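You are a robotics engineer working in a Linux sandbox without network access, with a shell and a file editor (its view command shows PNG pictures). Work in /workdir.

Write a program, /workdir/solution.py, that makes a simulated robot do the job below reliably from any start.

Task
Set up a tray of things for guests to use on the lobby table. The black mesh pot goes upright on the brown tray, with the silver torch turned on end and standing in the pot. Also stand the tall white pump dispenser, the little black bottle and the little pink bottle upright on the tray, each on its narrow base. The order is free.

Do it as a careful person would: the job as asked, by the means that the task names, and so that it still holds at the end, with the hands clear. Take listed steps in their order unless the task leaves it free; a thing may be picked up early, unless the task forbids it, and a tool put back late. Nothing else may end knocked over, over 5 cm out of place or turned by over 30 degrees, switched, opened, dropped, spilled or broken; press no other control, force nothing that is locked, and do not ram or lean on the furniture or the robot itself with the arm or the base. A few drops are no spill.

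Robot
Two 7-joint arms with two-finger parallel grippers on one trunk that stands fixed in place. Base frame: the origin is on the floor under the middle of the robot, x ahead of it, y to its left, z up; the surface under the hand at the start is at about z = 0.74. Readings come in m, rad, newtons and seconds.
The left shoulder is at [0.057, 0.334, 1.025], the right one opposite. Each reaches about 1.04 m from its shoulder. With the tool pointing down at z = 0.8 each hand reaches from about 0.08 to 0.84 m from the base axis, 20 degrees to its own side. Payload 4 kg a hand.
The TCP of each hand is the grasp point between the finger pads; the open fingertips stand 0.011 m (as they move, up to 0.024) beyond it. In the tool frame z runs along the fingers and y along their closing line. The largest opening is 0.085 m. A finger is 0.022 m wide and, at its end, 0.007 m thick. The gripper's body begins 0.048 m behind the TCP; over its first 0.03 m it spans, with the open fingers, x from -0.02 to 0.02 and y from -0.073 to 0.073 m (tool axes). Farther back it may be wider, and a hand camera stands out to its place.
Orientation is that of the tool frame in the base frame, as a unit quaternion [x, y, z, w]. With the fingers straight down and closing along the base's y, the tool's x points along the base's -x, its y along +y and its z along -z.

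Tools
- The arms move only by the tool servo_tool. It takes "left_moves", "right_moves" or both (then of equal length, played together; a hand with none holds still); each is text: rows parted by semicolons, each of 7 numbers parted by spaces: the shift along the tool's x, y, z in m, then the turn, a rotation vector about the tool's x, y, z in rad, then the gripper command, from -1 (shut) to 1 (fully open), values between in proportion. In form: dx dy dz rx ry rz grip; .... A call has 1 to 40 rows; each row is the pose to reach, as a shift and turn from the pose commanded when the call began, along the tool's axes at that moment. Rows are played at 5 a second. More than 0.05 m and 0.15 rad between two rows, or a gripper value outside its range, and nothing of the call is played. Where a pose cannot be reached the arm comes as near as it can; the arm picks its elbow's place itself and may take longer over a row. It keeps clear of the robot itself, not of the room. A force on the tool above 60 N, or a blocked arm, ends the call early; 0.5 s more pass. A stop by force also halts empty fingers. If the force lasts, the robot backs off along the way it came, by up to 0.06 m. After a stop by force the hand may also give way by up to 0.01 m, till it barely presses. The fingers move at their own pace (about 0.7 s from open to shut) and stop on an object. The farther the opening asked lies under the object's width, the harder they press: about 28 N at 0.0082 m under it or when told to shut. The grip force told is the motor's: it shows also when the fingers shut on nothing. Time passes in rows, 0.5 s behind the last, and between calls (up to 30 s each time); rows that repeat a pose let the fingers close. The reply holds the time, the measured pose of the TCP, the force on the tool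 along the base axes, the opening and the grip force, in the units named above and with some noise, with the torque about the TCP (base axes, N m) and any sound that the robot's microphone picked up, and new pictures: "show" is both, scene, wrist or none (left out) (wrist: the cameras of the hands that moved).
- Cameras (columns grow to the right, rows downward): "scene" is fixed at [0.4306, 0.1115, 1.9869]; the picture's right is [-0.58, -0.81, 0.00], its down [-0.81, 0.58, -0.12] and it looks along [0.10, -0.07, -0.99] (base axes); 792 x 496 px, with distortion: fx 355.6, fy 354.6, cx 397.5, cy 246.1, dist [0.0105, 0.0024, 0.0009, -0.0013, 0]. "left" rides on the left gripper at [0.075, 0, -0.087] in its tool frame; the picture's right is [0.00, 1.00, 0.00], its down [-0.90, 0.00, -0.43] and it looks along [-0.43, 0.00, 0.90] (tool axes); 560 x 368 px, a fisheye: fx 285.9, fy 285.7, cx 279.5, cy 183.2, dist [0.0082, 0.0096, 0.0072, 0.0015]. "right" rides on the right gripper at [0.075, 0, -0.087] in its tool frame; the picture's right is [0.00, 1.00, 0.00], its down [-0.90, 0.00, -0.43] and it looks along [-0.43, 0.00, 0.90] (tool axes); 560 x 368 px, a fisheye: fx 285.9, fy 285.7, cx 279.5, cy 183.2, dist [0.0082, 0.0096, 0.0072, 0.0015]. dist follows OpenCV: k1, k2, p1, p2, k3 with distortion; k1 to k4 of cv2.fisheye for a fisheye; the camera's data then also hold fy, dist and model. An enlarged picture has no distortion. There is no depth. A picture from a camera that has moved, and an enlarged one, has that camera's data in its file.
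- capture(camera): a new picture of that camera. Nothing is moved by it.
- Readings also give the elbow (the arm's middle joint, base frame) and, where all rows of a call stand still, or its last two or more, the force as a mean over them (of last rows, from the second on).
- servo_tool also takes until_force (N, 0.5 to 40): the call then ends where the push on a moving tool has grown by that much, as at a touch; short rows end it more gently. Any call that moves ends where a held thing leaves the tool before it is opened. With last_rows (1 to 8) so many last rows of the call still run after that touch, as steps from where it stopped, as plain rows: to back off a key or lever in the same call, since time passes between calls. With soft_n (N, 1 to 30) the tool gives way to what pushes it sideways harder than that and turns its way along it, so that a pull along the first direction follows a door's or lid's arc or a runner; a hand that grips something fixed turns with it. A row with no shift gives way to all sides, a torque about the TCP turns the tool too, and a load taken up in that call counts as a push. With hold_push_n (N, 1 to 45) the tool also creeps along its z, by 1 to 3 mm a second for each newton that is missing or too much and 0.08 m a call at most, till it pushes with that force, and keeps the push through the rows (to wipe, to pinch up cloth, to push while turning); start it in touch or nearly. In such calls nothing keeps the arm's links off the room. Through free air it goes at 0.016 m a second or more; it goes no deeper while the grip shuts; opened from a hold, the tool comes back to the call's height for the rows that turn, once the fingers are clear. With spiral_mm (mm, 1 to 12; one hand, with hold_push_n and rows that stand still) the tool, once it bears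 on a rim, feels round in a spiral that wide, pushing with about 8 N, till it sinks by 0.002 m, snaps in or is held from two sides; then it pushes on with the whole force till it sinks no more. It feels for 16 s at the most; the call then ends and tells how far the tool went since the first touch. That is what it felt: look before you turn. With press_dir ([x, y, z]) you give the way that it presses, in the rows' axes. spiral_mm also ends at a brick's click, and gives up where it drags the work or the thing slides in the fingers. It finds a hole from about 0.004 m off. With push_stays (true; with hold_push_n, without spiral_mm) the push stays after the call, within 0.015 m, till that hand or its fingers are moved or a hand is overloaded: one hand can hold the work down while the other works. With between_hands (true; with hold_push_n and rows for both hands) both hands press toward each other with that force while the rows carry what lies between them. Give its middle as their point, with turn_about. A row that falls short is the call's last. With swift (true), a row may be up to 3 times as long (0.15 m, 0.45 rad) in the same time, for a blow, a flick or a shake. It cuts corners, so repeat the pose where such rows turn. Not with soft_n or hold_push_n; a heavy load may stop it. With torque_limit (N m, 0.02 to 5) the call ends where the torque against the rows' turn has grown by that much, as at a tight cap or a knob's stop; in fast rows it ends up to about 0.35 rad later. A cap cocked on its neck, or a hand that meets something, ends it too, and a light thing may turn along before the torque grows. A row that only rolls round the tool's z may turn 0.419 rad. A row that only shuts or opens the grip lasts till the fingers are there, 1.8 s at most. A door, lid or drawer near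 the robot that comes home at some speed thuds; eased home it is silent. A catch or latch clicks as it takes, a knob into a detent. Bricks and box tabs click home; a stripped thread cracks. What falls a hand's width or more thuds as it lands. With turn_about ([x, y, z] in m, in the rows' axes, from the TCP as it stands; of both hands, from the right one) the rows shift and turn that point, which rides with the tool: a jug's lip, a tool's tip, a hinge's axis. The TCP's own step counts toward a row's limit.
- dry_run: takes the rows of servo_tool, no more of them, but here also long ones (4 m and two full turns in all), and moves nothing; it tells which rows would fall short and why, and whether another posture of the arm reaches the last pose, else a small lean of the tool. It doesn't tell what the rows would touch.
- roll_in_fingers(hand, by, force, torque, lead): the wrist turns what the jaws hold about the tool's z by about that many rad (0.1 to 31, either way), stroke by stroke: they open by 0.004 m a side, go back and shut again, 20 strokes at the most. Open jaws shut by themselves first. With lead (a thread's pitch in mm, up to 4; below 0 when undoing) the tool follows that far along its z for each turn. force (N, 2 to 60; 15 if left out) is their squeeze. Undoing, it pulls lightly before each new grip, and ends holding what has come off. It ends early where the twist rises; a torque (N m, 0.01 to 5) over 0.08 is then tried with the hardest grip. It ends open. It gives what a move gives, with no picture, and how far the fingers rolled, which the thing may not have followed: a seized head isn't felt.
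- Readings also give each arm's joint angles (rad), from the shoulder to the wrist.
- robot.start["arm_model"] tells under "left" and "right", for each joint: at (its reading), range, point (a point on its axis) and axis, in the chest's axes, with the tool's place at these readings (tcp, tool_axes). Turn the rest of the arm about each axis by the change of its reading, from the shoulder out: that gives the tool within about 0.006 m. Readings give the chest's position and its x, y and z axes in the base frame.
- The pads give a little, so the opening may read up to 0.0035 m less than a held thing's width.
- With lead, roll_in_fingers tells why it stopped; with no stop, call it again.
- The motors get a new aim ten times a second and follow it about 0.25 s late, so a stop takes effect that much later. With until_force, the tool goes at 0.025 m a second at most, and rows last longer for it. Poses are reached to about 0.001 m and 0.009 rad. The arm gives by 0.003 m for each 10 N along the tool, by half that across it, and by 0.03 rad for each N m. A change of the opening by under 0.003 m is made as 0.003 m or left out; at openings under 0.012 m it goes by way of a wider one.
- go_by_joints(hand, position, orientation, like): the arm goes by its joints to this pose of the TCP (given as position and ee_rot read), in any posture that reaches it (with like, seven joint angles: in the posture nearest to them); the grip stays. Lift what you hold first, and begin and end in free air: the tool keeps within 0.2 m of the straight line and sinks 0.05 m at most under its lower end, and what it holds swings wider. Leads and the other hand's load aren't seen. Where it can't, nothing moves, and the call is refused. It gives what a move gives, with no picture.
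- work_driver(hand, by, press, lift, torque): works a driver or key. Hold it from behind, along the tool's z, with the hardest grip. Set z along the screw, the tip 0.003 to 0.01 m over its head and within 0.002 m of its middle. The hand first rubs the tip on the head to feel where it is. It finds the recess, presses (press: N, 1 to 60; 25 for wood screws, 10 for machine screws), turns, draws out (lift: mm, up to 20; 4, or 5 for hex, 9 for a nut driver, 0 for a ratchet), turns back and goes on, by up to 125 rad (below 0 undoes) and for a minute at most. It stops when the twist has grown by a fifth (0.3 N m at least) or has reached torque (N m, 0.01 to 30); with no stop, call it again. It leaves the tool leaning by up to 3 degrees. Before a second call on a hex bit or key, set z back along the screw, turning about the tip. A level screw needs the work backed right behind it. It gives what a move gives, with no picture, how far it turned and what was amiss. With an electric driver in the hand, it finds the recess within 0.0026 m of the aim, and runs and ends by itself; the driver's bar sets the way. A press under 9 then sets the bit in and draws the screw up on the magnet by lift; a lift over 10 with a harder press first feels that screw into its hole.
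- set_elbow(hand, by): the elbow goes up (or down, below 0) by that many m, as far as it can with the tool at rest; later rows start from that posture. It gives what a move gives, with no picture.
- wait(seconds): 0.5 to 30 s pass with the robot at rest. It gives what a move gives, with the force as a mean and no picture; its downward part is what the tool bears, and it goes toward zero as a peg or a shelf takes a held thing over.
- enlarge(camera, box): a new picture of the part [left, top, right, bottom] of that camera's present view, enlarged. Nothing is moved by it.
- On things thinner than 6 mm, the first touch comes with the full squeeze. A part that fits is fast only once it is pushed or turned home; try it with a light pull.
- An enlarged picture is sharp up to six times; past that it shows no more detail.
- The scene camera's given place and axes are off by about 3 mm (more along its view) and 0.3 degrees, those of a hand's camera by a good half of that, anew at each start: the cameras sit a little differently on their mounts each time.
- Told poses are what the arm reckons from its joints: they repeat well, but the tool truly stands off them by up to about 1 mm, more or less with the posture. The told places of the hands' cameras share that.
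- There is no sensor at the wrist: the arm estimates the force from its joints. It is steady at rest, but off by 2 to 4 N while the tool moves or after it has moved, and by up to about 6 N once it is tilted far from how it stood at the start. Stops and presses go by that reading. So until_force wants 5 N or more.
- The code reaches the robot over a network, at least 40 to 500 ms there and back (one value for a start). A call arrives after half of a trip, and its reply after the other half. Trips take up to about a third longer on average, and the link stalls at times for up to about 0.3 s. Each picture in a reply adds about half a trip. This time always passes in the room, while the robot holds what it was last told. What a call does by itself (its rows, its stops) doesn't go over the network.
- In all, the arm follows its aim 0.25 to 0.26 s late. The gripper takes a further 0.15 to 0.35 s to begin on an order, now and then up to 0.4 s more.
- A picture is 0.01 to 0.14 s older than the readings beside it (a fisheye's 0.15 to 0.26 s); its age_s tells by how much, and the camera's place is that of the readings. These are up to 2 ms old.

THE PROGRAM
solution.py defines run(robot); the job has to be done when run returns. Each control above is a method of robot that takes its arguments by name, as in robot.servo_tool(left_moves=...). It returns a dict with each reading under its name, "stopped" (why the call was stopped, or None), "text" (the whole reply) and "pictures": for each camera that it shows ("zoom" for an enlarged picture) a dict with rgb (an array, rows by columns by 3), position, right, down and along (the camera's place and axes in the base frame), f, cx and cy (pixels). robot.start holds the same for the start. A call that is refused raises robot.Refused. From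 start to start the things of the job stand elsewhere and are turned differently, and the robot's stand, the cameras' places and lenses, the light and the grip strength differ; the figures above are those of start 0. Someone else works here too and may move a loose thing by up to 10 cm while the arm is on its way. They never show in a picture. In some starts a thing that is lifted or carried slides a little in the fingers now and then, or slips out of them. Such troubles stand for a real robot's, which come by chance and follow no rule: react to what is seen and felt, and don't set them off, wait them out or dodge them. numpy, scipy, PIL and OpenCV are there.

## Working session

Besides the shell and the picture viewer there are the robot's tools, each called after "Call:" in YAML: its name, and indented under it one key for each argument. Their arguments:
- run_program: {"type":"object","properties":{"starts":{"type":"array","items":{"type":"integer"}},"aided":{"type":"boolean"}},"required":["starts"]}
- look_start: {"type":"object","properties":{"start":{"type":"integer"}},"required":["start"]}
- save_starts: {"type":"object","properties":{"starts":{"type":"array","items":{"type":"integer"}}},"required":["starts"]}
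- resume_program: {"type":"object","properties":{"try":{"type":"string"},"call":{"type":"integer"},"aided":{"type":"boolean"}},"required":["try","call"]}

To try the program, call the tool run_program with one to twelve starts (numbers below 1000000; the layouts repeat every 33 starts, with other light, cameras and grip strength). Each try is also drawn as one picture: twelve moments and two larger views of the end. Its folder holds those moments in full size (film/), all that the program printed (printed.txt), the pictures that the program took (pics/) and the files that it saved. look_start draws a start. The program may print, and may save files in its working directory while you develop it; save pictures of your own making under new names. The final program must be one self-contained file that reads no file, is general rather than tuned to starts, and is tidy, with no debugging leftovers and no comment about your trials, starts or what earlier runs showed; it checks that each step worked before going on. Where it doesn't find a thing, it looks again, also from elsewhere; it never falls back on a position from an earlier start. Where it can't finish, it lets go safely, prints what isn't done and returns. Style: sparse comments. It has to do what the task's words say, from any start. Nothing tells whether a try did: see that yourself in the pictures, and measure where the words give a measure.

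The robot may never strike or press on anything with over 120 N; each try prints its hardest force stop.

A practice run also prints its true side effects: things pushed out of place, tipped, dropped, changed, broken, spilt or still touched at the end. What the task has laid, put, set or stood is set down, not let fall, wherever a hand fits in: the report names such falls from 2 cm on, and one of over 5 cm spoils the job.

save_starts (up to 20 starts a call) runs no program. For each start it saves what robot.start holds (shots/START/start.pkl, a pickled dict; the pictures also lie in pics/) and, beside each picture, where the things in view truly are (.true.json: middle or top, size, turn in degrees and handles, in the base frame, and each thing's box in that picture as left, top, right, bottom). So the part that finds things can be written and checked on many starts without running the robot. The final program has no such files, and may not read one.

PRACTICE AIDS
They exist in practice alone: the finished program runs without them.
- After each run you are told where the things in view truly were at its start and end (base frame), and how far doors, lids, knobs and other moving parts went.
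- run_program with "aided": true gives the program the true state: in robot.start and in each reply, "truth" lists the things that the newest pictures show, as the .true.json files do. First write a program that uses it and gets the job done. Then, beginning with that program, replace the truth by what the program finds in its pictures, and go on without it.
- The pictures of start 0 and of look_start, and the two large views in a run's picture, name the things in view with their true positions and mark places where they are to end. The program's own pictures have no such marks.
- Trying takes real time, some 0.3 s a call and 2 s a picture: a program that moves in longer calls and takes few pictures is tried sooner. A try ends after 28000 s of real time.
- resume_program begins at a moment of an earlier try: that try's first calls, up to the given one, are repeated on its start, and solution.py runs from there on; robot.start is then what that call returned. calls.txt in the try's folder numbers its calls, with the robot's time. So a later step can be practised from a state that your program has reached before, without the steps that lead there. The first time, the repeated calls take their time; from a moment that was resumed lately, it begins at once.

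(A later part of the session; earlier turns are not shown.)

```bash
cd /workdir; cat dev/p5_job.py; cat dev/build.sh
```

```text
# ---------------------------------------------------------------- keeping track

class Scene:
    """Where the tray and the things are, as far as the cameras have shown."""

    def __init__(self, robot, arms):
        self.robot, self.arms = robot, arms
        self.tray, self.things, self.sought, self.gains = None, {}, set(), {}
        camera = View(robot.start['pictures']['scene'], np.zeros((0, 4)), 0)
        corners = np.array(camera.project(np.array(list(product(*AREA, [TABLE])))))
        size = camera.rgb.shape[1::-1]
        self.box = [int(x) for x in (*np.clip(corners.min(1), 0, size), *np.clip(corners.max(1), 0, size))]

    def others(self, name=None):
        return [thing for thing in self.things.values() if thing.name != name]

    def view(self, camera):
        body = np.vstack([arm.body() for arm in self.arms])
        if camera == 'scene':
            picture, error = self.robot.enlarge(camera=camera, box=self.box)['pictures']['zoom'], 0.004
        else:
            picture, error = self.robot.capture(camera=camera)['pictures'][camera], 0.002
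        view = View(picture, body, error, self.gains.get(camera))
        self.gains[camera] = view.gains
        return view

    def views(self):
        return [self.view(camera) for camera in ('scene', 'left', 'right')]

    def update(self, views, held=None, clear=False):
        """Checks everything against the views and searches for what is not plainly there; gives what was not found.

        With an arm over the table (not clear), it takes more to believe that a thing has moved."""
        load, caution = [held] if held else [], 0 if clear else 0.08
        here = judge_tray(views, self.tray, self.others() + load) if self.tray else NOTHING
        there = search_tray(views, self.others() + load) if here.score < 0.6 else NOTHING
        if there.score > max(here.score + 0.15, 0.45 + 1.5 * caution):
            self.tray = there.thing
        elif here.score > 0.6 and (clear or norm(here.thing.centre - self.tray.centre) > 0.009):
            self.tray = here.thing
        if self.tray is None:
            return set(SHAPES)
        doubtful = {name: NOTHING for name in SHAPES if clear and name not in self.things}
        for name, known in self.things.items():
            guesses = [known, known.reversed()] if known.lying else [known]
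            here = best_of(judge(views, guess, self.tray, self.others(name) + load) for guess in guesses)
            if here.seen > 0.35 and here.score < known.shape.bar + 0.12:
                doubtful[name] = here
            elif here.seen > 0.35:
                self.note(here.thing)
        lost = {name for name, here in doubtful.items() if here.score < SHAPES[name].bar}
        for name in sorted(doubtful, key=list(SHAPES).index):
            here = doubtful[name]
            there = self.find(views, name, [t for t in self.others(name) if t.name not in lost] + load)
            if there.score > max(here.score + 0.05, SHAPES[name].bar + caution):
                self.things[name] = there.thing
                lost.discard(name)
            elif name not in lost:
                self.note(here.thing)
        return lost

    def find(self, views, name, others):
        sightings = search(views, name, self.tray, others, lying=name == 'torch')
        if name != 'bell' and best_of(sightings).score < SHAPES[name].bar + 0.12:
            sightings += search(views, name, self.tray, others, lying=name != 'torch')
            if name == 'torch' and 'pot' in self.things and self.things['pot'].upright:
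                sightings.append(judge(views, Thing(name, self.things['pot'].base, UP), self.tray, others, 0.03))
        return best_of(sightings)

    def note(self, thing):
        """Takes a new sighting, unless it only blurs a better one."""
        known = self.things.get(thing.name)
        if known is None or thing.doubt < 1.3 * known.doubt or thing.distance(known) > 0.008 + 1.5 * thing.doubt:
            self.things[thing.name] = thing

    def survey(self):
        """Looks with both arms out of the way and, while anything is missing, from over the table too."""
        for arm in self.arms:
            arm.park()
        views = self.views()
        lost = self.update(views, clear=True)
        for (x, tilt), arm in product([(0.58, 0.6), (0.4, 0.1)], self.arms):
            if lost <= self.sought:
                break
            if arm.go(np.array([x, arm.sign * 0.17, 1.13]), leaning(heading(0.0), tilt)):
                views.append(self.view(arm.side))
                lost = self.update(views, clear=True)
            arm.park()
        self.things, self.sought = {t.name: t for t in self.others() if t.name not in lost}, lost
        if 'pump' in self.things and self.things['pump'].upright:
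            self.things['pump'].spout = find_spout(views, self.things['pump'])

    def in_place(self, name):
        thing = self.things.get(name)
        if thing is None or thing.lying:
            return False
        if name == 'torch':
            return self.in_place('pot') and norm((thing.base - self.things['pot'].base)[:2]) < POT_WALL
        return self.tray.inset(thing.base) > thing.radius + 0.004

    def waiting(self):
        return [name for name in ORDER if not self.in_place(name)]

    def spots(self, thing, staging):
        """Where the thing may be stood, with the cost of each spot."""
        if staging:
            return table_spots(thing, self.tray, self.others(thing.name))
        if thing.name != 'torch':
            return tray_spots(thing.name, self.tray, self.others(thing.name), self.waiting())
        if not self.in_place('pot'):
            raise Setback('the pot is not on the tray')
        return self.things['pot'].base[None] + UP * POT_FLOOR, np.zeros(1)


# ---------------------------------------------------------------- the job

ORDER = ['pot', 'torch', 'pump', 'black', 'pink']
TRIES_EACH = 10


class Setback(Exception):
    """A step did not work; the job goes on after a new look."""


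class Transfer:
    """Takes one thing and stands it in its place or, if staging, on the table for a better grip."""

    def __init__(self, scene, name, grasp, staging):
        self.scene, self.name, self.grasp, self.staging = scene, name, grasp, staging
        self.arm, self.thing = grasp.arm, scene.things[name]
        self.held = self.thing.to_tool(grasp.p, grasp.R)
        self.trail = []

    def planner(self, bold):
        return Planner(self.arm, self.scene.tray, self.scene.others(self.name), bold)

    def load(self):
        return self.held.from_tool(*self.arm.aim)

    def run(self):
        self.take()
        del self.scene.things[self.name]
        self.trail = [self.arm.aim]
        try:
            self.set_down(self.carry())
        except Exception:
            self.put_back()
            raise
        finally:
            self.let_go()

    def aim_anew(self):
        """Looks again, and fits the grasp to where the thing is now seen."""
        lost = self.scene.update(self.scene.views())
        seen = self.scene.things[self.name]
        if self.name in lost or seen.distance(self.thing) > 0.03:
            raise Setback('it is no longer where it was')
        R = align(self.thing.axis, seen.axis) @ self.grasp.R
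        p = seen.base - R @ self.held.base
        if self.planner(True).rate_ends(seen, p[None], R[None], jaw_opening(seen, self.grasp.bold))[0][0] > 50:
            raise Setback('the way to it is not free')
        return p, R

    def take(self):
        arm, p, R = self.arm, self.grasp.p, self.grasp.R
        reach, posture = standoff(self.thing), self.grasp.posture[None]
        high = raised(arm.chain, p - R[:, 2] * reach, R)
        for at in (p - R[:, 2] * reach, high):
            posture = arm.chain.solve(posture, at[None], R[None], 8)[0]
        if not arm.go(high, R, posture[0]):
            raise Setback('the arm cannot get over it')
        arm.set_opening(jaw_opening(self.thing, self.grasp.bold))
        p, R = self.aim_anew()
        if not arm.follow([(p - R[:, 2] * reach, R)]):
            raise Setback('the arm was held up')
        p, R = self.aim_anew()
        try:
            arm.follow([(p - R[:, 2] * reach, R)])
            for left in (0.04, 0):
                if not arm.follow([(p - R[:, 2] * left, R)], 0.01, until_force=12):
                    raise Setback('the hand met something')
                view, thing = self.scene.view(arm.side), self.held.from_tool(p, R)
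                here, nearby = (view.fit_resting(thing, self.scene.tray, span).score for span in (0.004, 0.014))
                if here < max(0.15, nearby - 0.18):
                    raise Setback('it is not between the fingers')
            arm.set_opening(0)
            if not self.gripped():
                raise Setback('the fingers did not close on it')
        except Setback:
            self.let_go()
            raise

    def gripped(self):
        return self.arm.opening > 0.0025 and abs(self.arm.opening - self.held.shape.width) < 0.005

    def carry(self):
        """Brings the thing over its spot; gives the tool's height for standing it there."""
        view = self.scene.view(self.arm.side)
        region = view.region(self.load())
        for attempt in range(3):
            spots = self.scene.spots(self.load(), self.staging)
            path = (self.planner(False).plan_carry(self.held, *spots) or self.planner(True).plan_carry(self.held, *spots)
                    or attempt == 0 and [self.arm.aim, *self.grasp.way[1:]])
            if not path:
                break
            for pose in self.legs(path):
                arrived = self.arm.follow([pose], 0.03)
                self.trail.append(self.arm.aim)
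                if not self.gripped():
                    raise Setback('it slipped out of the grip')
                before, view = view, self.scene.view(self.arm.side)
                if not view.same_as(before, region):
                    raise Setback('it slid in the fingers')
                if not arrived:
                    raise Setback('the arm was held up')
            self.scene.update(self.scene.views(), self.load())
            if self.spot_is_good(*path[-1]):
                return path[-1][0][2]
        raise Setback('there is no way to its place')

    def legs(self, path):
        """Stops along the path, close together near the tray's rim, which a thing that has slid would catch."""
        yield path[1]
        for (p0, R0), (p1, R1) in zip(path[1:3], path[2:4]):
            vector, done = turn_of(R0.T @ R1), 0
            travel = norm(p1 + R1 @ self.held.base - p0 - R0 @ self.held.base) + 1e-6
            while done < 1:
                load = self.load()
                free = max(abs(self.scene.tray.inset(load.base)) - load.radius + 0.012, 3 * (load.lowest - CARRY))
                parts = max(travel / np.clip(free, 0.03, 0.12), norm(vector) / 0.45)
                done = 1 if (1 - done) * parts < 1.1 else done + 1 / parts
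                yield p0 + (p1 - p0) * done, R0 @ turn(vector * done)

    def spot_is_good(self, p, R):
        scene, placed = self.scene, self.held.from_tool(p, R)
        others, inset = scene.others(), scene.tray.inset(placed.base)
        if self.name == 'torch' and not self.staging:
            return norm((scene.spots(placed, False)[0][0] - placed.base)[:2]) < 0.004
        return ((-inset if self.staging else inset) > placed.radius + 0.016
                and room(placed.base[None], others)[0] > placed.radius + 0.006)

    def set_down(self, height):
        touched = self.arm.touch_down(height)
        if not self.gripped():
            raise Setback('it slipped out of the grip')
        if not touched or self.name == 'torch' and self.arm.p[2] > height + 0.04:
            raise Setback('it did not come down where it should')
        self.scene.things[self.name] = rest(self.name, self.load().middle, UP, self.scene.tray)

    def put_back(self):
        """Sets down what is still in the fingers, at the last place on its way that is level and free."""
        arm, way = self.arm, []
        if arm.opening < 0.0025:
            return
        for pose in [arm.aim] + self.trail[:0:-1]:
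            if not way or norm(pose[0] - way[-1][0]) > 0.003:
                way.append(pose)
            load = self.held.from_tool(*pose)
            if (self.thing.upright and load.lowest < CARRY + 0.01
                    and abs(self.scene.tray.inset(load.base)) > load.radius + 0.02):
                break
        if len(way) > 1:
            arm.follow([(p + UP * 0.03, R) for p, R in way], 0.025)
        load = self.load()
        arm.touch_down(arm.aim[0][2] - load.lowest + self.scene.tray.floor(load.middle))

    def let_go(self):
        """Opens the fingers and draws the hand off: straight back, or flatter where the thing has slid down."""
        arm, opening = self.arm, jaw_opening(self.thing, self.grasp.bold)
        arm.set_opening(opening)
        p, R = arm.aim
        back = -R[:, 2] * standoff(self.thing)
        back[2] = max(0, back[2] - max(0, self.load().lowest - TABLE - TRAY_FLOOR))
        ends = [p + unit(unit(back) + UP * lift) * norm(back) for lift in (0, 0.5, 1.5)]
        gaps = [self.planner(True).tool_gap(np.linspace(p, end, 5)[1:], R[None], hand_balls(opening)).min()
                for end in ends]
        arm.follow([(ends[np.argmax(np.minimum(gaps, 0.002))], R)], 0.025)
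        arm.rise()


def plan_transfer(scene, names, failed):
    """The first transfer that can be made: directly if possible, else with tighter gaps, else by way of the table."""
    def cost(grasp):
        return grasp.cost + 0.5 * sum(norm(grasp.p - g.p) < 0.015 and norm(grasp.R - g.R).max() < 0.3 for g in failed)

    for staging, name, bold in product((False, True), names, (False, True)):
        thing = scene.things.get(name)
        if thing is None or name == 'torch' and not scene.in_place('pot'):
            continue
        spots = scene.spots(thing, staging)
        grasps = [grasp for arm in scene.arms
                  for grasp in Planner(arm, scene.tray, scene.others(name), bold).plan_grasps(thing, *spots)]
        if grasps:
            return Transfer(scene, name, min(grasps, key=cost), staging)
    return None


def run(robot):
    scene = Scene(robot, [Arm(robot, side) for side in ('left', 'right')])
    tries, failed = dict.fromkeys(ORDER, 0), []
    scene.survey()
    while scene.tray and scene.waiting():
        names = sorted((name for name in scene.waiting() if tries[name] < TRIES_EACH), key=lambda n: tries[n] // 6)
        transfer = plan_transfer(scene, names, failed)
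        if transfer is None:
            break
        tries[transfer.name] += 1
        try:
            transfer.run()
        except (Setback, robot.Refused) as trouble:
            print(f'Setback with {SHAPES[transfer.name].title}: {trouble}.')
            failed.append(transfer.grasp)
        scene.survey()
    undone = [SHAPES[name].title for name in (scene.waiting() if scene.tray else ORDER)]
    print(f'Not in place: {", ".join(undone)}.' if undone else 'The tray is set.')
cd /workdir; cat dev/p1_core.py dev/p2_vision.py dev/p3_plan.py dev/p4_arm.py dev/p5_job.py > dev/final.py
if [ "$1" = dev ]; then cat dev/final.py dev/logwrap.py > solution.py; else cp dev/final.py solution.py; fi; python3 -c "import solution" ; wc -l solution.py
```

```bash
cd /workdir; export OMP_NUM_THREADS=1 OPENBLAS_NUM_THREADS=1; sh dev/build.sh dev; cat dev/logwrap.py; time python3 dev/fake.py 014_start212 | tail -5
```

```text
1412 solution.py


# ---- dev logging
import pickle, time, traceback
NAMES={'pen pot':'pot','torch':'torch','hand gel pump bottle':'pump','shoe spray bottle':'black','lotion bottle':'pink','desk bell':'bell'}
np.set_printoptions(precision=3,suppress=True,linewidth=200)
class _L: txt=None; pk=None; T={}; n=0; scene=None; tr=None; clock=0; call=0; rt={}
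def say(*a): print(f'[{_L.call} {_L.clock:.0f}s]',*a,file=_L.txt,flush=True)
class _Robot:
    def __init__(s,r): s.r=r; s.start=r.start; s.Refused=r.Refused; s.take(r.start)
    def take(s,rep):
        _L.clock=rep.get('clock') or _L.clock
        for t in rep.get('truth') or []:
            if 'size' in t: _L.T[t['name']]=t
    def __getattr__(s,k):
        def f(**kw):
            _L.call+=1
            t0=time.time()
            try: rep=getattr(s.r,k)(**kw); k2=k+kw.get('camera','')[:1]; _L.rt[k2]=_L.rt.get(k2,np.zeros(2))+[1,time.time()-t0]
            except s.Refused as e: say('REFUSED',k,e); raise
            s.take(rep)
            if rep.get('stopped'): 'as much as was asked' in rep['stopped'] or say('  stop:',rep['stopped'][:200])
            if 'heard' in rep.get('text','').lower() or 'sound' in rep.get('text','').lower(): say('  sound:',[l for l in rep['text'].split('\n') if 'sound' in l.lower() or 'heard' in l.lower()])
            return rep
        return f
def _true(n): return next((t for k,t in _L.T.items() if NAMES.get(k)==n),None)
def _err(t):
    x=_true(t.name)
    return f"e{norm(t.middle[:2]-x['centre'][:2])*1000:.0f}" if x else ''
def _wrap(cls,name,after=None,before=None):
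    old=getattr(cls,name)
    def f(s,*a,**k):
        if before: before(s,*a,**k)
        r=old(s,*a,**k)
        if after: after(s,r,*a,**k)
        return r
    setattr(cls,name,f)
def _view(s,v,cam):
    _L.n+=1; v.number=_L.n; tr=_L.tr
    pickle.dump(dict(n=_L.n,call=_L.call,cam=cam,pic=v.picture,balls=v.robot_balls,error=v.error,truth=dict(_L.T),
        things={k:(t.base,t.axis,t.doubt) for k,t in s.things.items()},tray=s.tray and (s.tray.centre,s.tray.yaw),
        load=tr and (tr.name,tr.load().base,tr.load().axis),arms={a.side:(a.p,a.R,a.q,a.opening) for a in s.arms}),_L.pk); _L.pk.flush()
_wrap(Scene,'view',_view)
_sc={}
_j0=judge; _jt0=judge_tray; _s0=search
def judge(views,thing,*a,**k):
    r=_j0(views,thing,*a,**k); o=_sc.get(thing.name)
    if o is None or r.score>o.score: _sc[thing.name]=r
    return r
def judge_tray(*a):
    r=_jt0(*a); o=_sc.get('tray')
    if o is None or r.score>o.score: _sc['tray']=r
    return r
def search(views,name,*a,**k):
    _sc['?'+name]=None; return _s0(views,name,*a,**k)
def _upd(s,r,views,held=None,clear=False):
    o=f'  look#{views[-1].number}'
    if s.tray:
        x=_L.T.get('guest room tray'); o+=f" tray {_sc['tray'].score:.2f}"+(f" e{norm(s.tray.centre-x['centre'][:2])*1000:.0f}" if x else '')
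    for n in SHAPES:
        if held and n==held.name: continue
        t=s.things.get(n); c=_sc.get(n,NOTHING)
        o+=f" |{n}{'?'*('?'+n in _sc)} {c.score:.2f}"+(f'({c.seen:.1f})' if c.seen<.9 else '')+(' '+_err(t)+'L'*int(t.lying) if t and n not in r else ' MISSING')
    say(o)
_wrap(Scene,'update',_upd,lambda *a,**k:_sc.clear())
def _start(s):
    _L.tr=s; g=s.grasp; say(s.name.upper(),s.arm.side,f'cost {g.cost:.1f} tilt {np.degrees(np.arccos(-g.R[:,2]@s.thing.axis)):.0f} cam {np.sign(g.R[:,0]@s.thing.axis):.0f}','bold'*g.bold,'staging'*s.staging,s.thing.base,s.thing.axis if s.name!='pump' else f'spout {s.thing.spout@g.R[:,2]:.1f}')
_wrap(Transfer,'run',None,_start)
def _rel():
    tr=_L.tr; x=_true(tr.name)
    return f" rel {((np.array(x['centre'])-tr.arm.p)@tr.arm.R*1000).round()} tilt {x['tilt']} foot {x['foot_top_z'][0]}" if x else ''
def _same(s,r,earlier,region):
    def edges(view):
        light=np.log(blur(view.rgb.mean(2),1.2)+20); gx,gy=cv2.Sobel(light,-1,1,0)/8,cv2.Sobel(light,-1,0,1)/8
        return gy/np.sqrt(gx*gx+gy*gy+.012**2)
    then,now=unit(edges(earlier)[region]),edges(s); c=np.array([then@unit(np.roll(now,k,0)[region]) for k in range(-10,11)])
    say(f'   leg#{s.number} {r} {c.max():.2f}@{c.argmax()-10} op {_L.tr.arm.opening}'+_rel())
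_wrap(View,'same_as',_same)
_wrap(Arm,'touch_down',lambda s,r,h: say(f'   touch {r} dz {(s.p[2]-h)*1000:.0f} op {s.opening}'))
_wrap(Transfer,'take',lambda s,r: say(f'   shut op {s.arm.opening}'+_rel()))
_wrap(Transfer,'put_back',None,lambda s: say('   PUT BACK op',s.arm.opening))
_wrap(Setback,'__init__',None,lambda s,m: say('SETBACK',m))
_run=run
def run(robot):
    _L.txt=open('log.txt','w'); _L.pk=open('views.pkl','wb'); _L.T={}; _L.n=0; _L.call=0; _L.tr=None; t0=time.time()
    pickle.dump({k:v for k,v in robot.start.items() if k!='truth'},_L.pk)
    try: _run(_Robot(robot))
    except Exception: say(traceback.format_exc()); raise
    finally: say(f'real {time.time()-t0:.0f}s cpu {time.process_time():.0f}s',  {NAMES.get(k,k[-4:]):(t['tilt'],t['foot_top_z'][0]) for k,t in _L.T.items() if k in NAMES}); _L.txt.close(); _L.pk.close()
torch left 4.0 0.0
pump left 3.2 0.1
black left 0.9 0.0
pink left 1.7 0.0
The tray is set.
real	0m30.809s
user	0m26.031s
sys	0m1.728s
```

Call:
run_program:
  starts: [223,224,225,226,227,228,229,230,232,233,234,235]
  aided: true

```text
start 223: the program ran to its end; ended at 442 s after 233 calls; force stops 0; side effects: none; picture: runs/017_start223/film.png
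truly, at the start (base frame, m): pen pot middle [0.549, 0.266, 0.789], turned -73.0 degrees; guest room tray middle [0.444, 0.053, 0.75], turned 5.0 degrees; torch middle [0.373, 0.269, 0.762], turned -132.0 degrees; hand gel pump bottle middle [0.787, -0.121, 0.825], turned -67.0 degrees; shoe spray bottle middle [0.744, -0.215, 0.787], turned 155.0 degrees; lotion bottle middle [0.463, -0.118, 0.787], turned 34.0 degrees; hand gel pump middle [0.779, -0.125, 0.934], slid to -0.0 (shut 0.0, open 0.014)
truly, at the end (base frame, m): pen pot middle [0.379, 0.082, 0.793], turned -116.0 degrees; guest room tray middle [0.444, 0.053, 0.75], turned 5.0 degrees; torch middle [0.378, 0.089, 0.83], turned -99.0 degrees; dryer stand middle [4.962, 1.356, 0.631], turned -90.0 degrees; hand gel pump bottle middle [0.537, 0.088, 0.829], turned -114.0 degrees; shoe spray bottle middle [0.436, -0.003, 0.791], turned -85.0 degrees; lotion bottle middle [0.34, -0.011, 0.791], turned 58.0 degrees; hand gel pump middle [0.529, 0.091, 0.938], slid to -0.0 (shut 0.0, open 0.014)
truly, parts that move: hand gel pump slides from 0 (shut) to 14 (open) mm: -0 at the start, -0 to -0 on the way, -0 at the end
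Setback with the torch: it is no longer where it was.
The tray is set.

start 224: the program ran to its end; ended at 439 s after 228 calls; force stops 0; side effects: none; picture: runs/017_start224/film.png
truly, at the start (base frame, m): pen pot middle [0.726, 0.11, 0.789], turned 20.0 degrees; guest room tray middle [0.541, -0.127, 0.75], turned -96.0 degrees; torch middle [0.33, 0.061, 0.762], turned -99.0 degrees; hand gel pump bottle middle [0.785, -0.047, 0.825], turned 27.0 degrees; shoe spray bottle middle [0.452, -0.368, 0.787], turned 108.0 degrees; lotion bottle middle [0.306, -0.141, 0.787], turned 149.0 degrees
truly, at the end (base frame, m): pen pot middle [0.576, -0.076, 0.793], turned -10.0 degrees; guest room tray middle [0.541, -0.127, 0.75], turned -96.0 degrees; torch middle [0.572, -0.078, 0.83], turned -51.0 degrees; dryer stand middle [4.962, 1.306, 0.631], turned -90.0 degrees; hand gel pump bottle middle [0.573, -0.23, 0.829], turned 26.0 degrees; shoe spray bottle middle [0.478, -0.136, 0.791], turned 119.0 degrees; lotion bottle middle [0.491, -0.017, 0.791], turned -175.0 degrees; hand gel pump middle [0.577, -0.238, 0.938], slid to -0.0 (shut 0.0, open 0.014)
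truly, parts that move: hand gel pump slides from 0 (shut) to 14 (open) mm: -0 at the start, -0 to -0 on the way, -0 at the end
Setback with the torch: it is no longer where it was.
The tray is set.

start 225: the program ran to its end; ended at 289 s after 199 calls; force stops 0; side effects: none; picture: runs/017_start225/film.png
truly, at the start (base frame, m): pen pot middle [0.792, 0.231, 0.789], turned -92.0 degrees; guest room tray middle [0.69, 0.024, 0.75], turned 174.0 degrees; torch middle [0.481, 0.006, 0.762], turned -90.0 degrees; hand gel pump bottle middle [0.906, 0.086, 0.825], turned -79.0 degrees; shoe spray bottle middle [0.577, -0.206, 0.787], turned 50.0 degrees; lotion bottle middle [0.375, -0.077, 0.787], turned -140.0 degrees
truly, at the end (base frame, m): pen pot middle [0.63, 0.061, 0.793], turned -132.0 degrees; guest room tray middle [0.69, 0.024, 0.75], turned 174.0 degrees; torch middle [0.631, 0.059, 0.83], turned -39.0 degrees; dryer stand middle [5.012, 1.358, 0.631], turned -90.0 degrees; hand gel pump bottle middle [0.789, 0.059, 0.829], turned -101.0 degrees; shoe spray bottle middle [0.695, -0.032, 0.791], turned 38.0 degrees; lotion bottle middle [0.575, -0.021, 0.791], turned -128.0 degrees
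truly, parts that move: hand gel pump slides from 0 (shut) to 14 (open) mm: -0 at the start, -0 to -0 on the way, -0 at the end
The tray is set.

start 226: the program ran to its end; ended at 318 s after 199 calls; force stops 0; side effects: none; picture: runs/017_start226/film.png
truly, at the start (base frame, m): pen pot middle [0.684, 0.186, 0.789], turned -102.0 degrees; guest room tray middle [0.473, 0.056, 0.75], turned -94.0 degrees; torch middle [0.263, 0.057, 0.762], turned -62.0 degrees; hand gel pump bottle middle [0.825, 0.004, 0.825], turned 149.0 degrees; shoe spray bottle middle [0.605, -0.234, 0.787], turned -159.0 degrees; lotion bottle middle [0.466, -0.19, 0.787], turned -44.0 degrees
truly, at the end (base frame, m): pen pot middle [0.509, 0.109, 0.793], turned -131.0 degrees; guest room tray middle [0.473, 0.056, 0.75], turned -94.0 degrees; torch middle [0.509, 0.106, 0.83], turned 117.0 degrees; dryer stand middle [4.962, 1.308, 0.631], turned -90.0 degrees; hand gel pump bottle middle [0.514, -0.046, 0.829], turned -140.0 degrees; shoe spray bottle middle [0.417, 0.044, 0.791], turned -123.0 degrees; lotion bottle middle [0.411, -0.051, 0.791], turned -32.0 degrees
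truly, parts that move: hand gel pump slides from 0 (shut) to 14 (open) mm: -0 at the start, -0 to -0 on the way, -0 at the end
The tray is set.

start 227: the program ran to its end; ended at 339 s after 215 calls; force stops 0; side effects: none; picture: runs/017_start227/film.png
truly, at the start (base frame, m): pen pot middle [0.387, 0.247, 0.789], turned 111.0 degrees; guest room tray middle [0.579, -0.041, 0.75], turned -152.0 degrees; torch middle [0.282, 0.111, 0.762], turned -95.0 degrees; hand gel pump bottle middle [0.766, 0.228, 0.825], turned 137.0 degrees; shoe spray bottle middle [0.364, -0.205, 0.787], turned 106.0 degrees; lotion bottle middle [0.429, -0.258, 0.787], turned -77.0 degrees; hand gel pump middle [0.772, 0.234, 0.934], slid to -0.0 (shut 0.0, open 0.014)
truly, at the end (base frame, m): pen pot middle [0.559, -0.018, 0.793], turned 69.0 degrees; guest room tray middle [0.579, -0.041, 0.75], turned -152.0 degrees; torch middle [0.561, -0.017, 0.83], turned 105.0 degrees; dryer stand middle [5.012, 1.306, 0.631], turned -90.0 degrees; hand gel pump bottle middle [0.688, -0.036, 0.829], turned -164.0 degrees; shoe spray bottle middle [0.514, -0.141, 0.791], turned 119.0 degrees; lotion bottle middle [0.458, -0.037, 0.791], turned -53.0 degrees
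truly, parts that move: hand gel pump slides from 0 (shut) to 14 (open) mm: -0 at the start, -0 to -0 on the way, -0 at the end
The tray is set.

start 228: the program ran to its end; ended at 323 s after 219 calls; force stops 0; side effects: none; picture: runs/017_start228/film.png
truly, at the start (base frame, m): pen pot middle [0.502, 0.231, 0.789], turned -107.0 degrees; guest room tray middle [0.57, 0.02, 0.75], turned -179.0 degrees; torch middle [0.33, 0.215, 0.762], turned -3.0 degrees; hand gel pump bottle middle [0.787, 0.032, 0.825], turned -133.0 degrees; shoe spray bottle middle [0.47, -0.319, 0.787], turned 14.0 degrees; lotion bottle middle [0.306, -0.028, 0.787], turned -176.0 degrees; hand gel pump middle [0.78, 0.038, 0.934], slid to -0.0 (shut 0.0, open 0.014)
truly, at the end (base frame, m): pen pot middle [0.512, 0.045, 0.793], turned -149.0 degrees; guest room tray middle [0.57, 0.02, 0.75], turned -179.0 degrees; torch middle [0.512, 0.043, 0.83], turned 117.0 degrees; dryer stand middle [4.962, 1.356, 0.631], turned -90.0 degrees; hand gel pump bottle middle [0.662, 0.046, 0.829], turned -70.0 degrees; shoe spray bottle middle [0.58, -0.037, 0.791], turned 26.0 degrees; lotion bottle middle [0.459, -0.037, 0.791], turned 147.0 degrees
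truly, parts that move: hand gel pump slides from 0 (shut) to 14 (open) mm: -0 at the start, -0 to -0 on the way, -0 at the end
Setback with the mesh pot: it is not between the fingers.
The tray is set.

start 229: the program ran to its end; ended at 453 s after 226 calls; force stops 0; side effects: none; picture: runs/017_start229/film.png
truly, at the start (base frame, m): pen pot middle [0.483, 0.232, 0.789], turned -35.0 degrees; guest room tray middle [0.434, -0.05, 0.75], turned -90.0 degrees; torch middle [0.247, -0.036, 0.762], turned 77.0 degrees; hand gel pump bottle middle [0.727, -0.177, 0.825], turned -24.0 degrees; shoe spray bottle middle [0.444, -0.366, 0.787], turned -28.0 degrees; lotion bottle middle [0.375, -0.291, 0.787], turned -165.0 degrees; hand gel pump middle [0.723, -0.185, 0.934], slid to -0.0 (shut 0.0, open 0.014)
truly, at the end (base frame, m): pen pot middle [0.468, 0.011, 0.793], turned -76.0 degrees; guest room tray middle [0.434, -0.05, 0.75], turned -90.0 degrees; torch middle [0.466, 0.017, 0.83], turned -98.0 degrees; dryer stand middle [4.962, 1.306, 0.631], turned -90.0 degrees; hand gel pump bottle middle [0.477, -0.147, 0.829], turned 61.0 degrees; shoe spray bottle middle [0.371, -0.037, 0.791], turned 64.0 degrees; lotion bottle middle [0.376, -0.161, 0.791], turned -151.0 degrees; hand gel pump middle [0.485, -0.151, 0.938], slid to -0.0 (shut 0.0, open 0.014)
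truly, parts that move: hand gel pump slides from 0 (shut) to 14 (open) mm: -0 at the start, -0 to -0 on the way, -0 at the end
Setback with the black bottle: it slid in the fingers.
The tray is set.

start 230: the program ran to its end; ended at 304 s after 212 calls; force stops 0; side effects: none; picture: runs/017_start230/film.png
truly, at the start (base frame, m): pen pot middle [0.496, 0.258, 0.789], turned 56.0 degrees; guest room tray middle [0.701, 0.036, 0.75], turned 176.0 degrees; torch middle [0.4, 0.193, 0.762], turned -90.0 degrees; hand gel pump bottle middle [0.831, -0.137, 0.825], turned -160.0 degrees; shoe spray bottle middle [0.726, -0.331, 0.787], turned -41.0 degrees; lotion bottle middle [0.511, -0.33, 0.787], turned -24.0 degrees; hand gel pump middle [0.828, -0.129, 0.934], slid to -0.0 (shut 0.0, open 0.014)
truly, at the end (base frame, m): pen pot middle [0.648, 0.081, 0.793], turned 40.0 degrees; guest room tray middle [0.701, 0.036, 0.75], turned 176.0 degrees; torch middle [0.651, 0.077, 0.83], turned -39.0 degrees; dryer stand middle [5.012, 1.306, 0.631], turned -90.0 degrees; hand gel pump bottle middle [0.801, 0.075, 0.829], turned -140.0 degrees; shoe spray bottle middle [0.59, -0.011, 0.791], turned -5.0 degrees; lotion bottle middle [0.733, -0.026, 0.791], turned -36.0 degrees
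truly, parts that move: hand gel pump slides from 0 (shut) to 14 (open) mm: -0 at the start, -0 to -0 on the way, -0 at the end
The tray is set.

start 232: the program ran to its end; ended at 551 s after 230 calls; force stops 0; side effects: hand gel tipped; hand gel on the floor; hand gel was dropped, not set down; picture: runs/017_start232/film.png
truly, at the start (base frame, m): pen pot middle [0.563, 0.237, 0.789], turned -111.0 degrees; guest room tray middle [0.574, 0.002, 0.75], turned 86.0 degrees; torch middle [0.328, 0.075, 0.762], turned 116.0 degrees; hand gel pump bottle middle [0.838, 0.182, 0.825], turned 0.0 degrees; shoe spray bottle middle [0.397, -0.196, 0.787], turned 43.0 degrees; lotion bottle middle [0.295, -0.193, 0.787], turned 178.0 degrees
truly, at the end (base frame, m): pen pot middle [0.613, 0.064, 0.793], turned -130.0 degrees; guest room tray middle [0.574, 0.002, 0.75], turned 86.0 degrees; torch middle [0.612, 0.059, 0.83], turned 69.0 degrees; dryer stand middle [5.012, 1.406, 0.631], turned -90.0 degrees; shoe spray bottle middle [0.517, -0.006, 0.791], turned 79.0 degrees; lotion bottle middle [0.524, 0.116, 0.791], turned -130.0 degrees
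truly, parts that move: hand gel pump slides from 0 (shut) to 14 (open) mm: -0 at the start, -0 to 0.7 on the way, -0 at the end
Setback with the mesh pot: it is not between the fingers.
Setback with the pump dispenser: it slipped out of the grip.
Not in place: the pump dispenser.

start 233: the program ran to its end; ended at 368 s after 231 calls; force stops 0; side effects: none; picture: runs/017_start233/film.png
truly, at the start (base frame, m): pen pot middle [0.554, 0.253, 0.789], turned -56.0 degrees; guest room tray middle [0.585, -0.024, 0.75], turned -88.0 degrees; torch middle [0.38, 0.197, 0.762], turned 70.0 degrees; hand gel pump bottle middle [0.811, -0.026, 0.825], turned 31.0 degrees; shoe spray bottle middle [0.5, -0.339, 0.787], turned -111.0 degrees; lotion bottle middle [0.426, -0.2, 0.787], turned 100.0 degrees; hand gel pump middle [0.816, -0.034, 0.934], slid to -0.0 (shut 0.0, open 0.014)
truly, at the end (base frame, m): pen pot middle [0.619, 0.031, 0.793], turned -81.0 degrees; guest room tray middle [0.585, -0.024, 0.75], turned -88.0 degrees; torch middle [0.621, 0.031, 0.83], turned -87.0 degrees; dryer stand middle [5.012, 1.306, 0.631], turned -90.0 degrees; hand gel pump bottle middle [0.633, -0.117, 0.829], turned 90.0 degrees; shoe spray bottle middle [0.528, -0.04, 0.791], turned -51.0 degrees; lotion bottle middle [0.524, 0.082, 0.791], turned 137.0 degrees
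truly, parts that move: hand gel pump slides from 0 (shut) to 14 (open) mm: -0 at the start, -0 to -0 on the way, -0 at the end
Setback with the mesh pot: the hand met something.
The tray is set.

start 234: the program ran to its end; ended at 339 s after 198 calls; force stops 0; side effects: none; picture: runs/017_start234/film.png
truly, at the start (base frame, m): pen pot middle [0.5, 0.293, 0.789], turned 158.0 degrees; guest room tray middle [0.552, 0.044, 0.75], turned -179.0 degrees; torch middle [0.296, -0.002, 0.762], turned 49.0 degrees; hand gel pump bottle middle [0.809, 0.211, 0.825], turned 14.0 degrees; shoe spray bottle middle [0.49, -0.189, 0.787], turned 103.0 degrees; lotion bottle middle [0.329, -0.136, 0.787], turned 60.0 degrees; hand gel pump middle [0.811, 0.202, 0.934], slid to -0.0 (shut 0.0, open 0.014)
truly, at the end (base frame, m): pen pot middle [0.49, 0.081, 0.793], turned 126.0 degrees; guest room tray middle [0.552, 0.044, 0.75], turned -179.0 degrees; torch middle [0.489, 0.081, 0.83], turned -98.0 degrees; dryer stand middle [4.962, 1.356, 0.631], turned -90.0 degrees; hand gel pump bottle middle [0.645, 0.066, 0.829], turned -58.0 degrees; shoe spray bottle middle [0.537, -0.016, 0.791], turned 105.0 degrees; lotion bottle middle [0.443, -0.017, 0.791], turned 84.0 degrees
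truly, parts that move: hand gel pump slides from 0 (shut) to 14 (open) mm: -0 at the start, -0 to -0 on the way, -0 at the end
The tray is set.

start 235: the program ran to its end; ended at 378 s after 214 calls; force stops 0; side effects: none; picture: runs/017_start235/film.png
truly, at the start (base frame, m): pen pot middle [0.728, 0.295, 0.789], turned -80.0 degrees; guest room tray middle [0.535, 0.058, 0.75], turned 64.0 degrees; torch middle [0.386, 0.338, 0.762], turned 99.0 degrees; hand gel pump bottle middle [0.795, 0.044, 0.825], turned 64.0 degrees; shoe spray bottle middle [0.242, -0.137, 0.787], turned 71.0 degrees; lotion bottle middle [0.414, -0.253, 0.787], turned -170.0 degrees
truly, at the end (base frame, m): pen pot middle [0.542, -0.012, 0.793], turned -135.0 degrees; guest room tray middle [0.535, 0.058, 0.75], turned 64.0 degrees; torch middle [0.541, -0.007, 0.83], turned -87.0 degrees; dryer stand middle [4.962, 1.406, 0.631], turned -90.0 degrees; hand gel pump bottle middle [0.616, 0.123, 0.829], turned -5.0 degrees; shoe spray bottle middle [0.488, 0.096, 0.791], turned 117.0 degrees; lotion bottle middle [0.438, -0.012, 0.791], turned -131.0 degrees
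truly, parts that move: hand gel pump slides from 0 (shut) to 14 (open) mm: -0 at the start, -0 to -0 on the way, -0 at the end
The tray is set.
```

```bash
cd /workdir; cat runs/017_start232/log.txt | cut -c1-220 | tail -60; python3 dev/an.py 017 | cut -c1-200 | head -80
```

```text
[65 149s]   look#35 tray 0.80 e2 |pump 0.78 e7 |black 0.77 e1 |pink 0.75 e2 |torch 0.78 e3L |pot 0.61 e4 |bell 0.72 e2
[65 149s] TORCH right cost 3.9 tilt 65 cam 1   [0.294 0.149 0.763] [ 0.439 -0.897 -0.05 ]
[70 167s]   look#38 tray 0.81 e2 |pump 0.76 e8 |black 0.76 e1 |pink 0.72 e2 |torch 0.76 e3L |pot? 0.55 e4 |bell 0.68 e2
[74 175s]   look#41 tray 0.80 e2 |pump 0.75 e8 |black 0.69(0.8) e1 |pink? 0.59(0.6) e2 |torch 0.70 e4L |pot? 0.55 e4 |bell 0.68 e2
[80 192s]    shut op 0.0295 rel [-33.   2.  26.] tilt 0 foot 0.74
[83 194s]    leg#45 True 0.86@0 op 0.0295 rel [-33.   2.  27.] tilt 0 foot 0.81
[85 197s]    leg#46 True 0.73@0 op 0.0295 rel [-33.   1.  27.] tilt 20 foot 0.835
[87 200s]    leg#47 True 0.68@0 op 0.0295 rel [-33.   1.  26.] tilt 39 foot 0.858
[89 203s]    leg#48 True 0.70@1 op 0.0295 rel [-34.   1.  26.] tilt 53 foot 0.879
[91 206s]    leg#49 True 0.60@0 op 0.0295 rel [-34.  -0.  26.] tilt 70 foot 0.862
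[93 209s]    leg#50 True 0.61@0 op 0.0295 rel [-33.  -0.  26.] tilt 85 foot 0.858
[95 211s]    leg#51 True 0.69@0 op 0.0295 rel [-33.   0.  26.] tilt 93 foot 0.861
[98 211s]   look#54 tray 0.78 e2 |pump 0.69 e6 |black 0.72 e1 |pink 0.74 e2 |pot 0.62(0.9) e4 |bell 0.65 e2
[99 222s]    touch True dz 2 op 0.0295
[106 238s]   look#57 tray 0.79 e2 |pump 0.78 e6 |black 0.78 e2 |pink 0.74 e2 |torch 0.87 e2 |pot 0.61 e4 |bell 0.70 e2
[106 238s] PUMP left cost 1.3 tilt 70 cam 1   [0.844 0.183 0.74 ] spout -0.0
[111 254s]   look#60 tray 0.68 e2 |pump 0.79 e3 |black 0.76 e1 |pink 0.74 e2 |torch 0.87 e2 |pot? 0.56 e4 |bell 0.66 e4
[115 261s]   look#63 tray 0.64 e2 |pump 0.77 e3 |black 0.78 e1 |pink 0.74 e3 |torch 0.88 e2 |pot? 0.56 e4 |bell 0.69 e4
[121 277s]    shut op 0.0575 rel [-29.  -0.   8.] tilt 0 foot 0.74
[123 279s]   stop: stopped in row 5 (left hand): the held thing left the tool; the commanded pose is now the measured one
[123 279s] SETBACK it slipped out of the grip
[123 279s]    PUT BACK op 0.0272
[125 284s]    touch True dz 67 op 0.0272
[129 299s]   sound: ['heard: thud, thud, thud']
[132 299s]   look#69 tray 0.79 e2 |pump? 0.29(0.9) MISSING |black 0.78 e2 |pink 0.75 e2 |torch 0.88 e2 |pot 0.61 e4 |bell 0.69 e2
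[134 312s]   look#70 tray 0.78 e2 |pump? 0.28 MISSING |black 0.78 e1 |pink 0.75 e1 |torch 0.89 e4 |pot 0.60 e2 |bell 0.71 e1
[137 335s]   look#71 tray 0.77 e2 |pump? 0.30 MISSING |black 0.74 e2 |pink 0.75 e1 |torch 0.90 e4 |pot 0.60 e1 |bell 0.70 e0
[140 358s]   look#72 tray 0.76 e1 |pump? 0.28 MISSING |black 0.76 e2 |pink 0.75 e2 |torch 0.90 e4 |pot 0.60 e1 |bell 0.70 e1
[143 382s]   look#73 tray 0.76 e1 |pump? 0.27 MISSING |black 0.74 e2 |pink 0.76 e1 |torch 0.90 e4 |pot 0.61 e1 |bell 0.70 e1
[144 397s] BLACK left cost 0.8 tilt 20 cam 1   [ 0.399 -0.196  0.74 ] [0. 0. 1.]
[149 410s]   look#76 tray 0.78 e1 |pump 0.00(0.0) MISSING |black 0.73 e0 |pink 0.75 e1 |torch 0.77 e4 |pot 0.62 e1 |bell 0.70 e1
[153 414s]   look#79 tray 0.79 e1 |pump 0.00(0.0) MISSING |black 0.79 e0 |pink 0.72 e0 |torch 0.87 e4 |pot? 0.56 e1 |bell 0.69 e1
[159 431s]    shut op 0.0315 rel [-3. -0.  9.] tilt 0 foot 0.74
[162 433s]    leg#83 True 0.94@0 op 0.0315 rel [-4.  0. 10.] tilt 0 foot 0.786
[164 436s]    leg#84 True 0.92@0 op 0.0315 rel [-3. -0.  9.] tilt 0 foot 0.785
[166 438s]    leg#85 True 0.93@0 op 0.0315 rel [-3. -0.  9.] tilt 0 foot 0.785
[168 440s]    leg#86 True 0.93@0 op 0.0315 rel [-3.  0. 10.] tilt 0 foot 0.786
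[170 442s]    leg#87 True 0.94@0 op 0.0315 rel [-3.  0. 10.] tilt 0 foot 0.785
[172 444s]    leg#88 True 0.93@0 op 0.0315 rel [-3.  0. 10.] tilt 0 foot 0.785
[174 446s]    leg#89 True 0.92@0 op 0.0315 rel [-4.  0.  9.] tilt 0 foot 0.785
[177 446s]   look#92 tray 0.75 e1 |pump 0.00(0.0) MISSING |pink 0.72 e0 |torch 0.84 e4 |pot 0.59 e2 |bell 0.69 e1
[178 454s]    touch True dz 1 op 0.0315
[185 471s]   look#95 tray 0.76 e2 |pump? 0.27 MISSING |black 0.74 e1 |pink 0.75 e0 |torch 0.88 e4 |pot 0.60 e2 |bell 0.70 e1
[185 471s] PINK left cost 1.4 tilt 20 cam 1   [ 0.295 -0.193  0.74 ] [0. 0. 1.]
[190 486s]   look#98 tray 0.77 e2 |pump 0.00(0.0) MISSING |black 0.75 e1 |pink 0.75 e1 |torch 0.84 e4 |pot 0.59 e2 |bell 0.70 e1
[194 490s]   look#101 tray 0.74 e2 |pump 0.00(0.0) MISSING |black 0.74 e2 |pink 0.75 e1 |torch 0.87 e4 |pot? 0.55 e2 |bell 0.69 e1
[200 506s]    shut op 0.0315 rel [-3.  0. 10.] tilt 0 foot 0.74
[203 509s]    leg#105 True 0.92@0 op 0.0315 rel [-3. -0. 10.] tilt 0 foot 0.786
[205 512s]    leg#106 True 0.86@0 op 0.0315 rel [-3.  1. 10.] tilt 0 foot 0.786
[207 514s]    leg#107 True 0.90@0 op 0.0315 rel [-3. -0.  9.] tilt 0 foot 0.785
[209 517s]    leg#108 True 0.87@2 op 0.0312 rel [-4.  0. 12.] tilt 0 foot 0.783
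[211 519s]    leg#109 True 0.94@0 op 0.0312 rel [-4.  0. 12.] tilt 0 foot 0.784
[213 521s]    leg#110 True 0.94@0 op 0.0312 rel [-4.  0. 12.] tilt 0 foot 0.783
[215 523s]    leg#111 True 0.93@0 op 0.0312 rel [-4. -0. 11.] tilt 0 foot 0.783
[217 525s]    leg#112 True 0.94@0 op 0.0312 rel [-4.  0. 12.] tilt 0 foot 0.783
[219 527s]    leg#113 True 0.94@0 op 0.0312 rel [-4. -0. 12.] tilt 0 foot 0.783
[222 527s]   look#116 tray 0.73 e2 |pump 0.00(0.0) MISSING |black 0.76 e0 |torch 0.85 e4 |pot 0.59 e3 |bell 0.71 e1
[223 533s]    touch True dz 3 op 0.0312
[230 549s]   look#119 tray 0.76 e3 |pump? 0.27 MISSING |black 0.74 e0 |pink 0.77 e2 |torch 0.87 e4 |pot 0.60 e3 |bell 0.70 e1
[230 549s] real 2231s cpu 82s {'pot': (0, 0.744), 'torch': (93, 0.745), 'pump': (85, -0.01), 'black': (0, 0.744), 'pink': (0, 0.744), 'bell': (0, 0.74)}
== 017_start223 [233 440s] real 1654s cpu 51s {'po
[43 74s] look#24 tray 0.75 e2 |pink? 0.59 e4 
[51 95s] TORCH left cost 4.0 tilt 80 cam 1 [0.318 0.207 0.763] [ 0.664 0.746 -0.05 ]
[60 115s] look#33 tray 0.74 e3 |pink? 0.58 e5 |torch? 0.74 e3L 
[60 115s] SETBACK it is no longer where it was
[65 134s] TORCH left cost 3.8 tilt 80 cam 1 [0.255 0.225 0.763] [ 0.734 0.677 -0.05 ]
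[111 222s] look#61 tray 0.66 e3 |torch? 0.56 e3 
[115 229s] look#64 tray 0.66 e3 |pump? 0.58 e6 |torch? 0.54 e3 
== 017_start224 [228 437s] real 1590s cpu 40s {'po
[46 87s] TORCH left cost 3.9 tilt 65 cam 1 [ 0.316 -0.023 0.763] [ 0.144 0.988 -0.05 ]
[55 110s] look#31 tray 0.74 e5 |torch? 0.73 e5L 
[55 110s] SETBACK it is no longer where it was
[60 129s] TORCH left cost 3.9 tilt 65 cam 1 [0.365 0.032 0.763] [ 0.121 0.991 -0.05 ]
[189 380s] look#104 tray 0.78 e16 
== 017_start225 [199 289s] real 1234s cpu 39s {'po
[11 33s] look#6 tray 0.78 e1 |pot? 0.55 e3 
[199 289s] look#107 tray 0.75 e2 |pink? 0.62 e1 
== 017_start226 [199 317s] real 1387s cpu 40s {'po
[10 33s] look#6 tray 0.73 e3 |pot? 0.54 e1 
[116 172s] look#64 tray 0.66 e3 |pink? 0.59 e3 
== 017_start227 [215 338s] real 1379s cpu 53s {'po
[12 41s] look#6 tray 0.83 e4 |pot? 0.53 e3 
[42 68s] look#23 tray 0.78 e4 |pump? 0.61 e4 |black? 0.55 e5 |pink? 0.57 e8 
[79 130s] look#43 tray 0.77 e4 |pink? 0.58 e3 
[88 135s] look#49 tray 0.77 e4 |pink? 0.60 e3 
[129 191s] look#71 tray 0.70 e4 |bell? 0.56(0.5) e3
[183 293s] look#100 tray 0.73 e4 |pink? 0.61 e3 
== 017_start228 [219 322s] real 1465s cpu 44s {'po
[5 7s] POT left cost 0.8 tilt 15 cam 1 [0.501 0.233 0.74 ] [0. 0. 1.]
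[14 41s] look#9 tray 0.77 e2 
[17 46s] SETBACK it is not between the fingers
[24 61s] look#13 tray 0.78 e2 |pot? 0.71 e2 
[24 61s] POT left cost 0.7 tilt 15 cam 1 [0.571 0.218 0.74 ] [0. 0. 1.]
[42 89s] leg#23 True 0.41@9 op 0.0055 rel [ -4. -37. 44.] tilt 5 foot 0.781
[109 182s] look#59 tray 0.75 e3 |pink? 0.65 e2 
[113 186s] look#62 tray 0.67 e3 |pink? 0.60 e2 
[124 202s] leg#67 True 0.55@-10 op 0.0573 rel [-31. 0. 11.] tilt 1 foot 0.781
[135 207s] look#74 tray 0.64 e3 |black? 0.62 e1 
== 017_start229 [226 452s] real 1679s cpu 52s {'po
[37 69s] look#21 tray 0.74 e4 |torch 0.75 e12L 
[65 126s] leg#35 True 0.51@-5 op 0.0295 rel [-33. 0. 17.] tilt 24 foot 0.832
[91 171s] look#50 tray 0.80 e4 |pot? 0.56 e5 
[115 200s] look#63 tray 0.74 e4 |black? 0.53(0.4) e5 |pink? 0.60 e7 
[123 230s] BLACK right cost 3.2 tilt 20 cam 1 [ 0.443 -0.361 0.74 ] [0. 0. 1.]
[132 252s] look#72 tray 0.79 e3 |pink? 0.62 e4 
[141 270s] leg#76 False 0.15@10 op 0.0312 rel [-16. -1. 38.] tilt 1 foot 0.944
[141 270s] SETBACK it slid in the fingers
[141 270s] PUT BACK op 0.0312
[144 284s] touch True dz 31 op 0.0312
[151 304s] look#79 tray 0.78 e3 |black? 0.76 e5 
[151 304s] BLACK right cost 3.2 tilt 20 cam 1 [ 0.444 -0.361 0.74 ] [0. 0. 1.]
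[160 325s] look#85 tray 0.79 e3 |pink? 0.59 e5 
[194 399s] look#102 tray 0.76 e2 |pot? 0.57 e5 
[218 427s] look#116 tray 0.73 e2 |pot? 0.55 e5 
== 017_start230 [212 304s] real 1370s cpu 48s {'po
[14 43s] look#9 tray 0.76 e6 |black? 0.62 e2 
[51 99s] look#28 tray 0.77 e5 |black? 0.61 e2 
[70 123s] leg#38 True 0.35@4 op 0.0296 rel [-33. 1. 28.] tilt 58 foot 0.878
[79 129s] look#44 tray 0.77 e5 |pot? 0.57(0.9) e1 
[92 163s] look#50 tray 0.77 e4 |pink? 0.58 e2 
[96 167s] look#53 tray 0.75 e4 |pink? 0.51 e2 
[111 185s] leg#60 True 0.57@-10 op 0.0568 rel [-33. -0. 10.] tilt 0 foot 0.78
[122 190s] look#67 tray 0.69 e4 |pink? 0.59 e2 
[123 196s] touch True dz 6 op 0.0568
== 017_start232 [230 549s] real 2231s cpu 82s {'po
[5 8s] POT left cost 0.8 tilt 15 cam 1 [0.564 0.238 0.74 ] [0. 0. 1.]
[14 46s] look#9 tray 0.75 e1 
[17 53s] SETBACK it is not between the fingers
[24 72s] look#13 tray 0.79 e1 |pot? 0.67 e3 
[24 72s] POT left cost 0.8 tilt 15 cam 1 [0.517 0.286 0.74 ] [0. 0. 1.]
[70 167s] look#38 tray 0.81 e2 |pot? 0.55 e4 
[74 175s] look#41 tray 0.80 e2 |pink? 0.59(0.6) e2 |pot? 0.55 e4 
[106 238s] PUMP left cost 1.3 tilt 70 cam 1 [0.844 0.183 0.74 ] spout -0.0
[111 254s] look#60 tray 0.68 e2 |pot? 0.56 e4 
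[115 261s] look#63 tray 0.64 e2 |pot? 0.56 e4 
[123 279s] stop: stopped in row 5 (left hand): the held thing left the tool
[123 279s] SETBACK it slipped out of the grip
[123 279s] PUT BACK op 0.0272
[125 284s] touch True dz 67 op 0.0272
[129 299s] sound: ['heard: thud, thud, thud']
```

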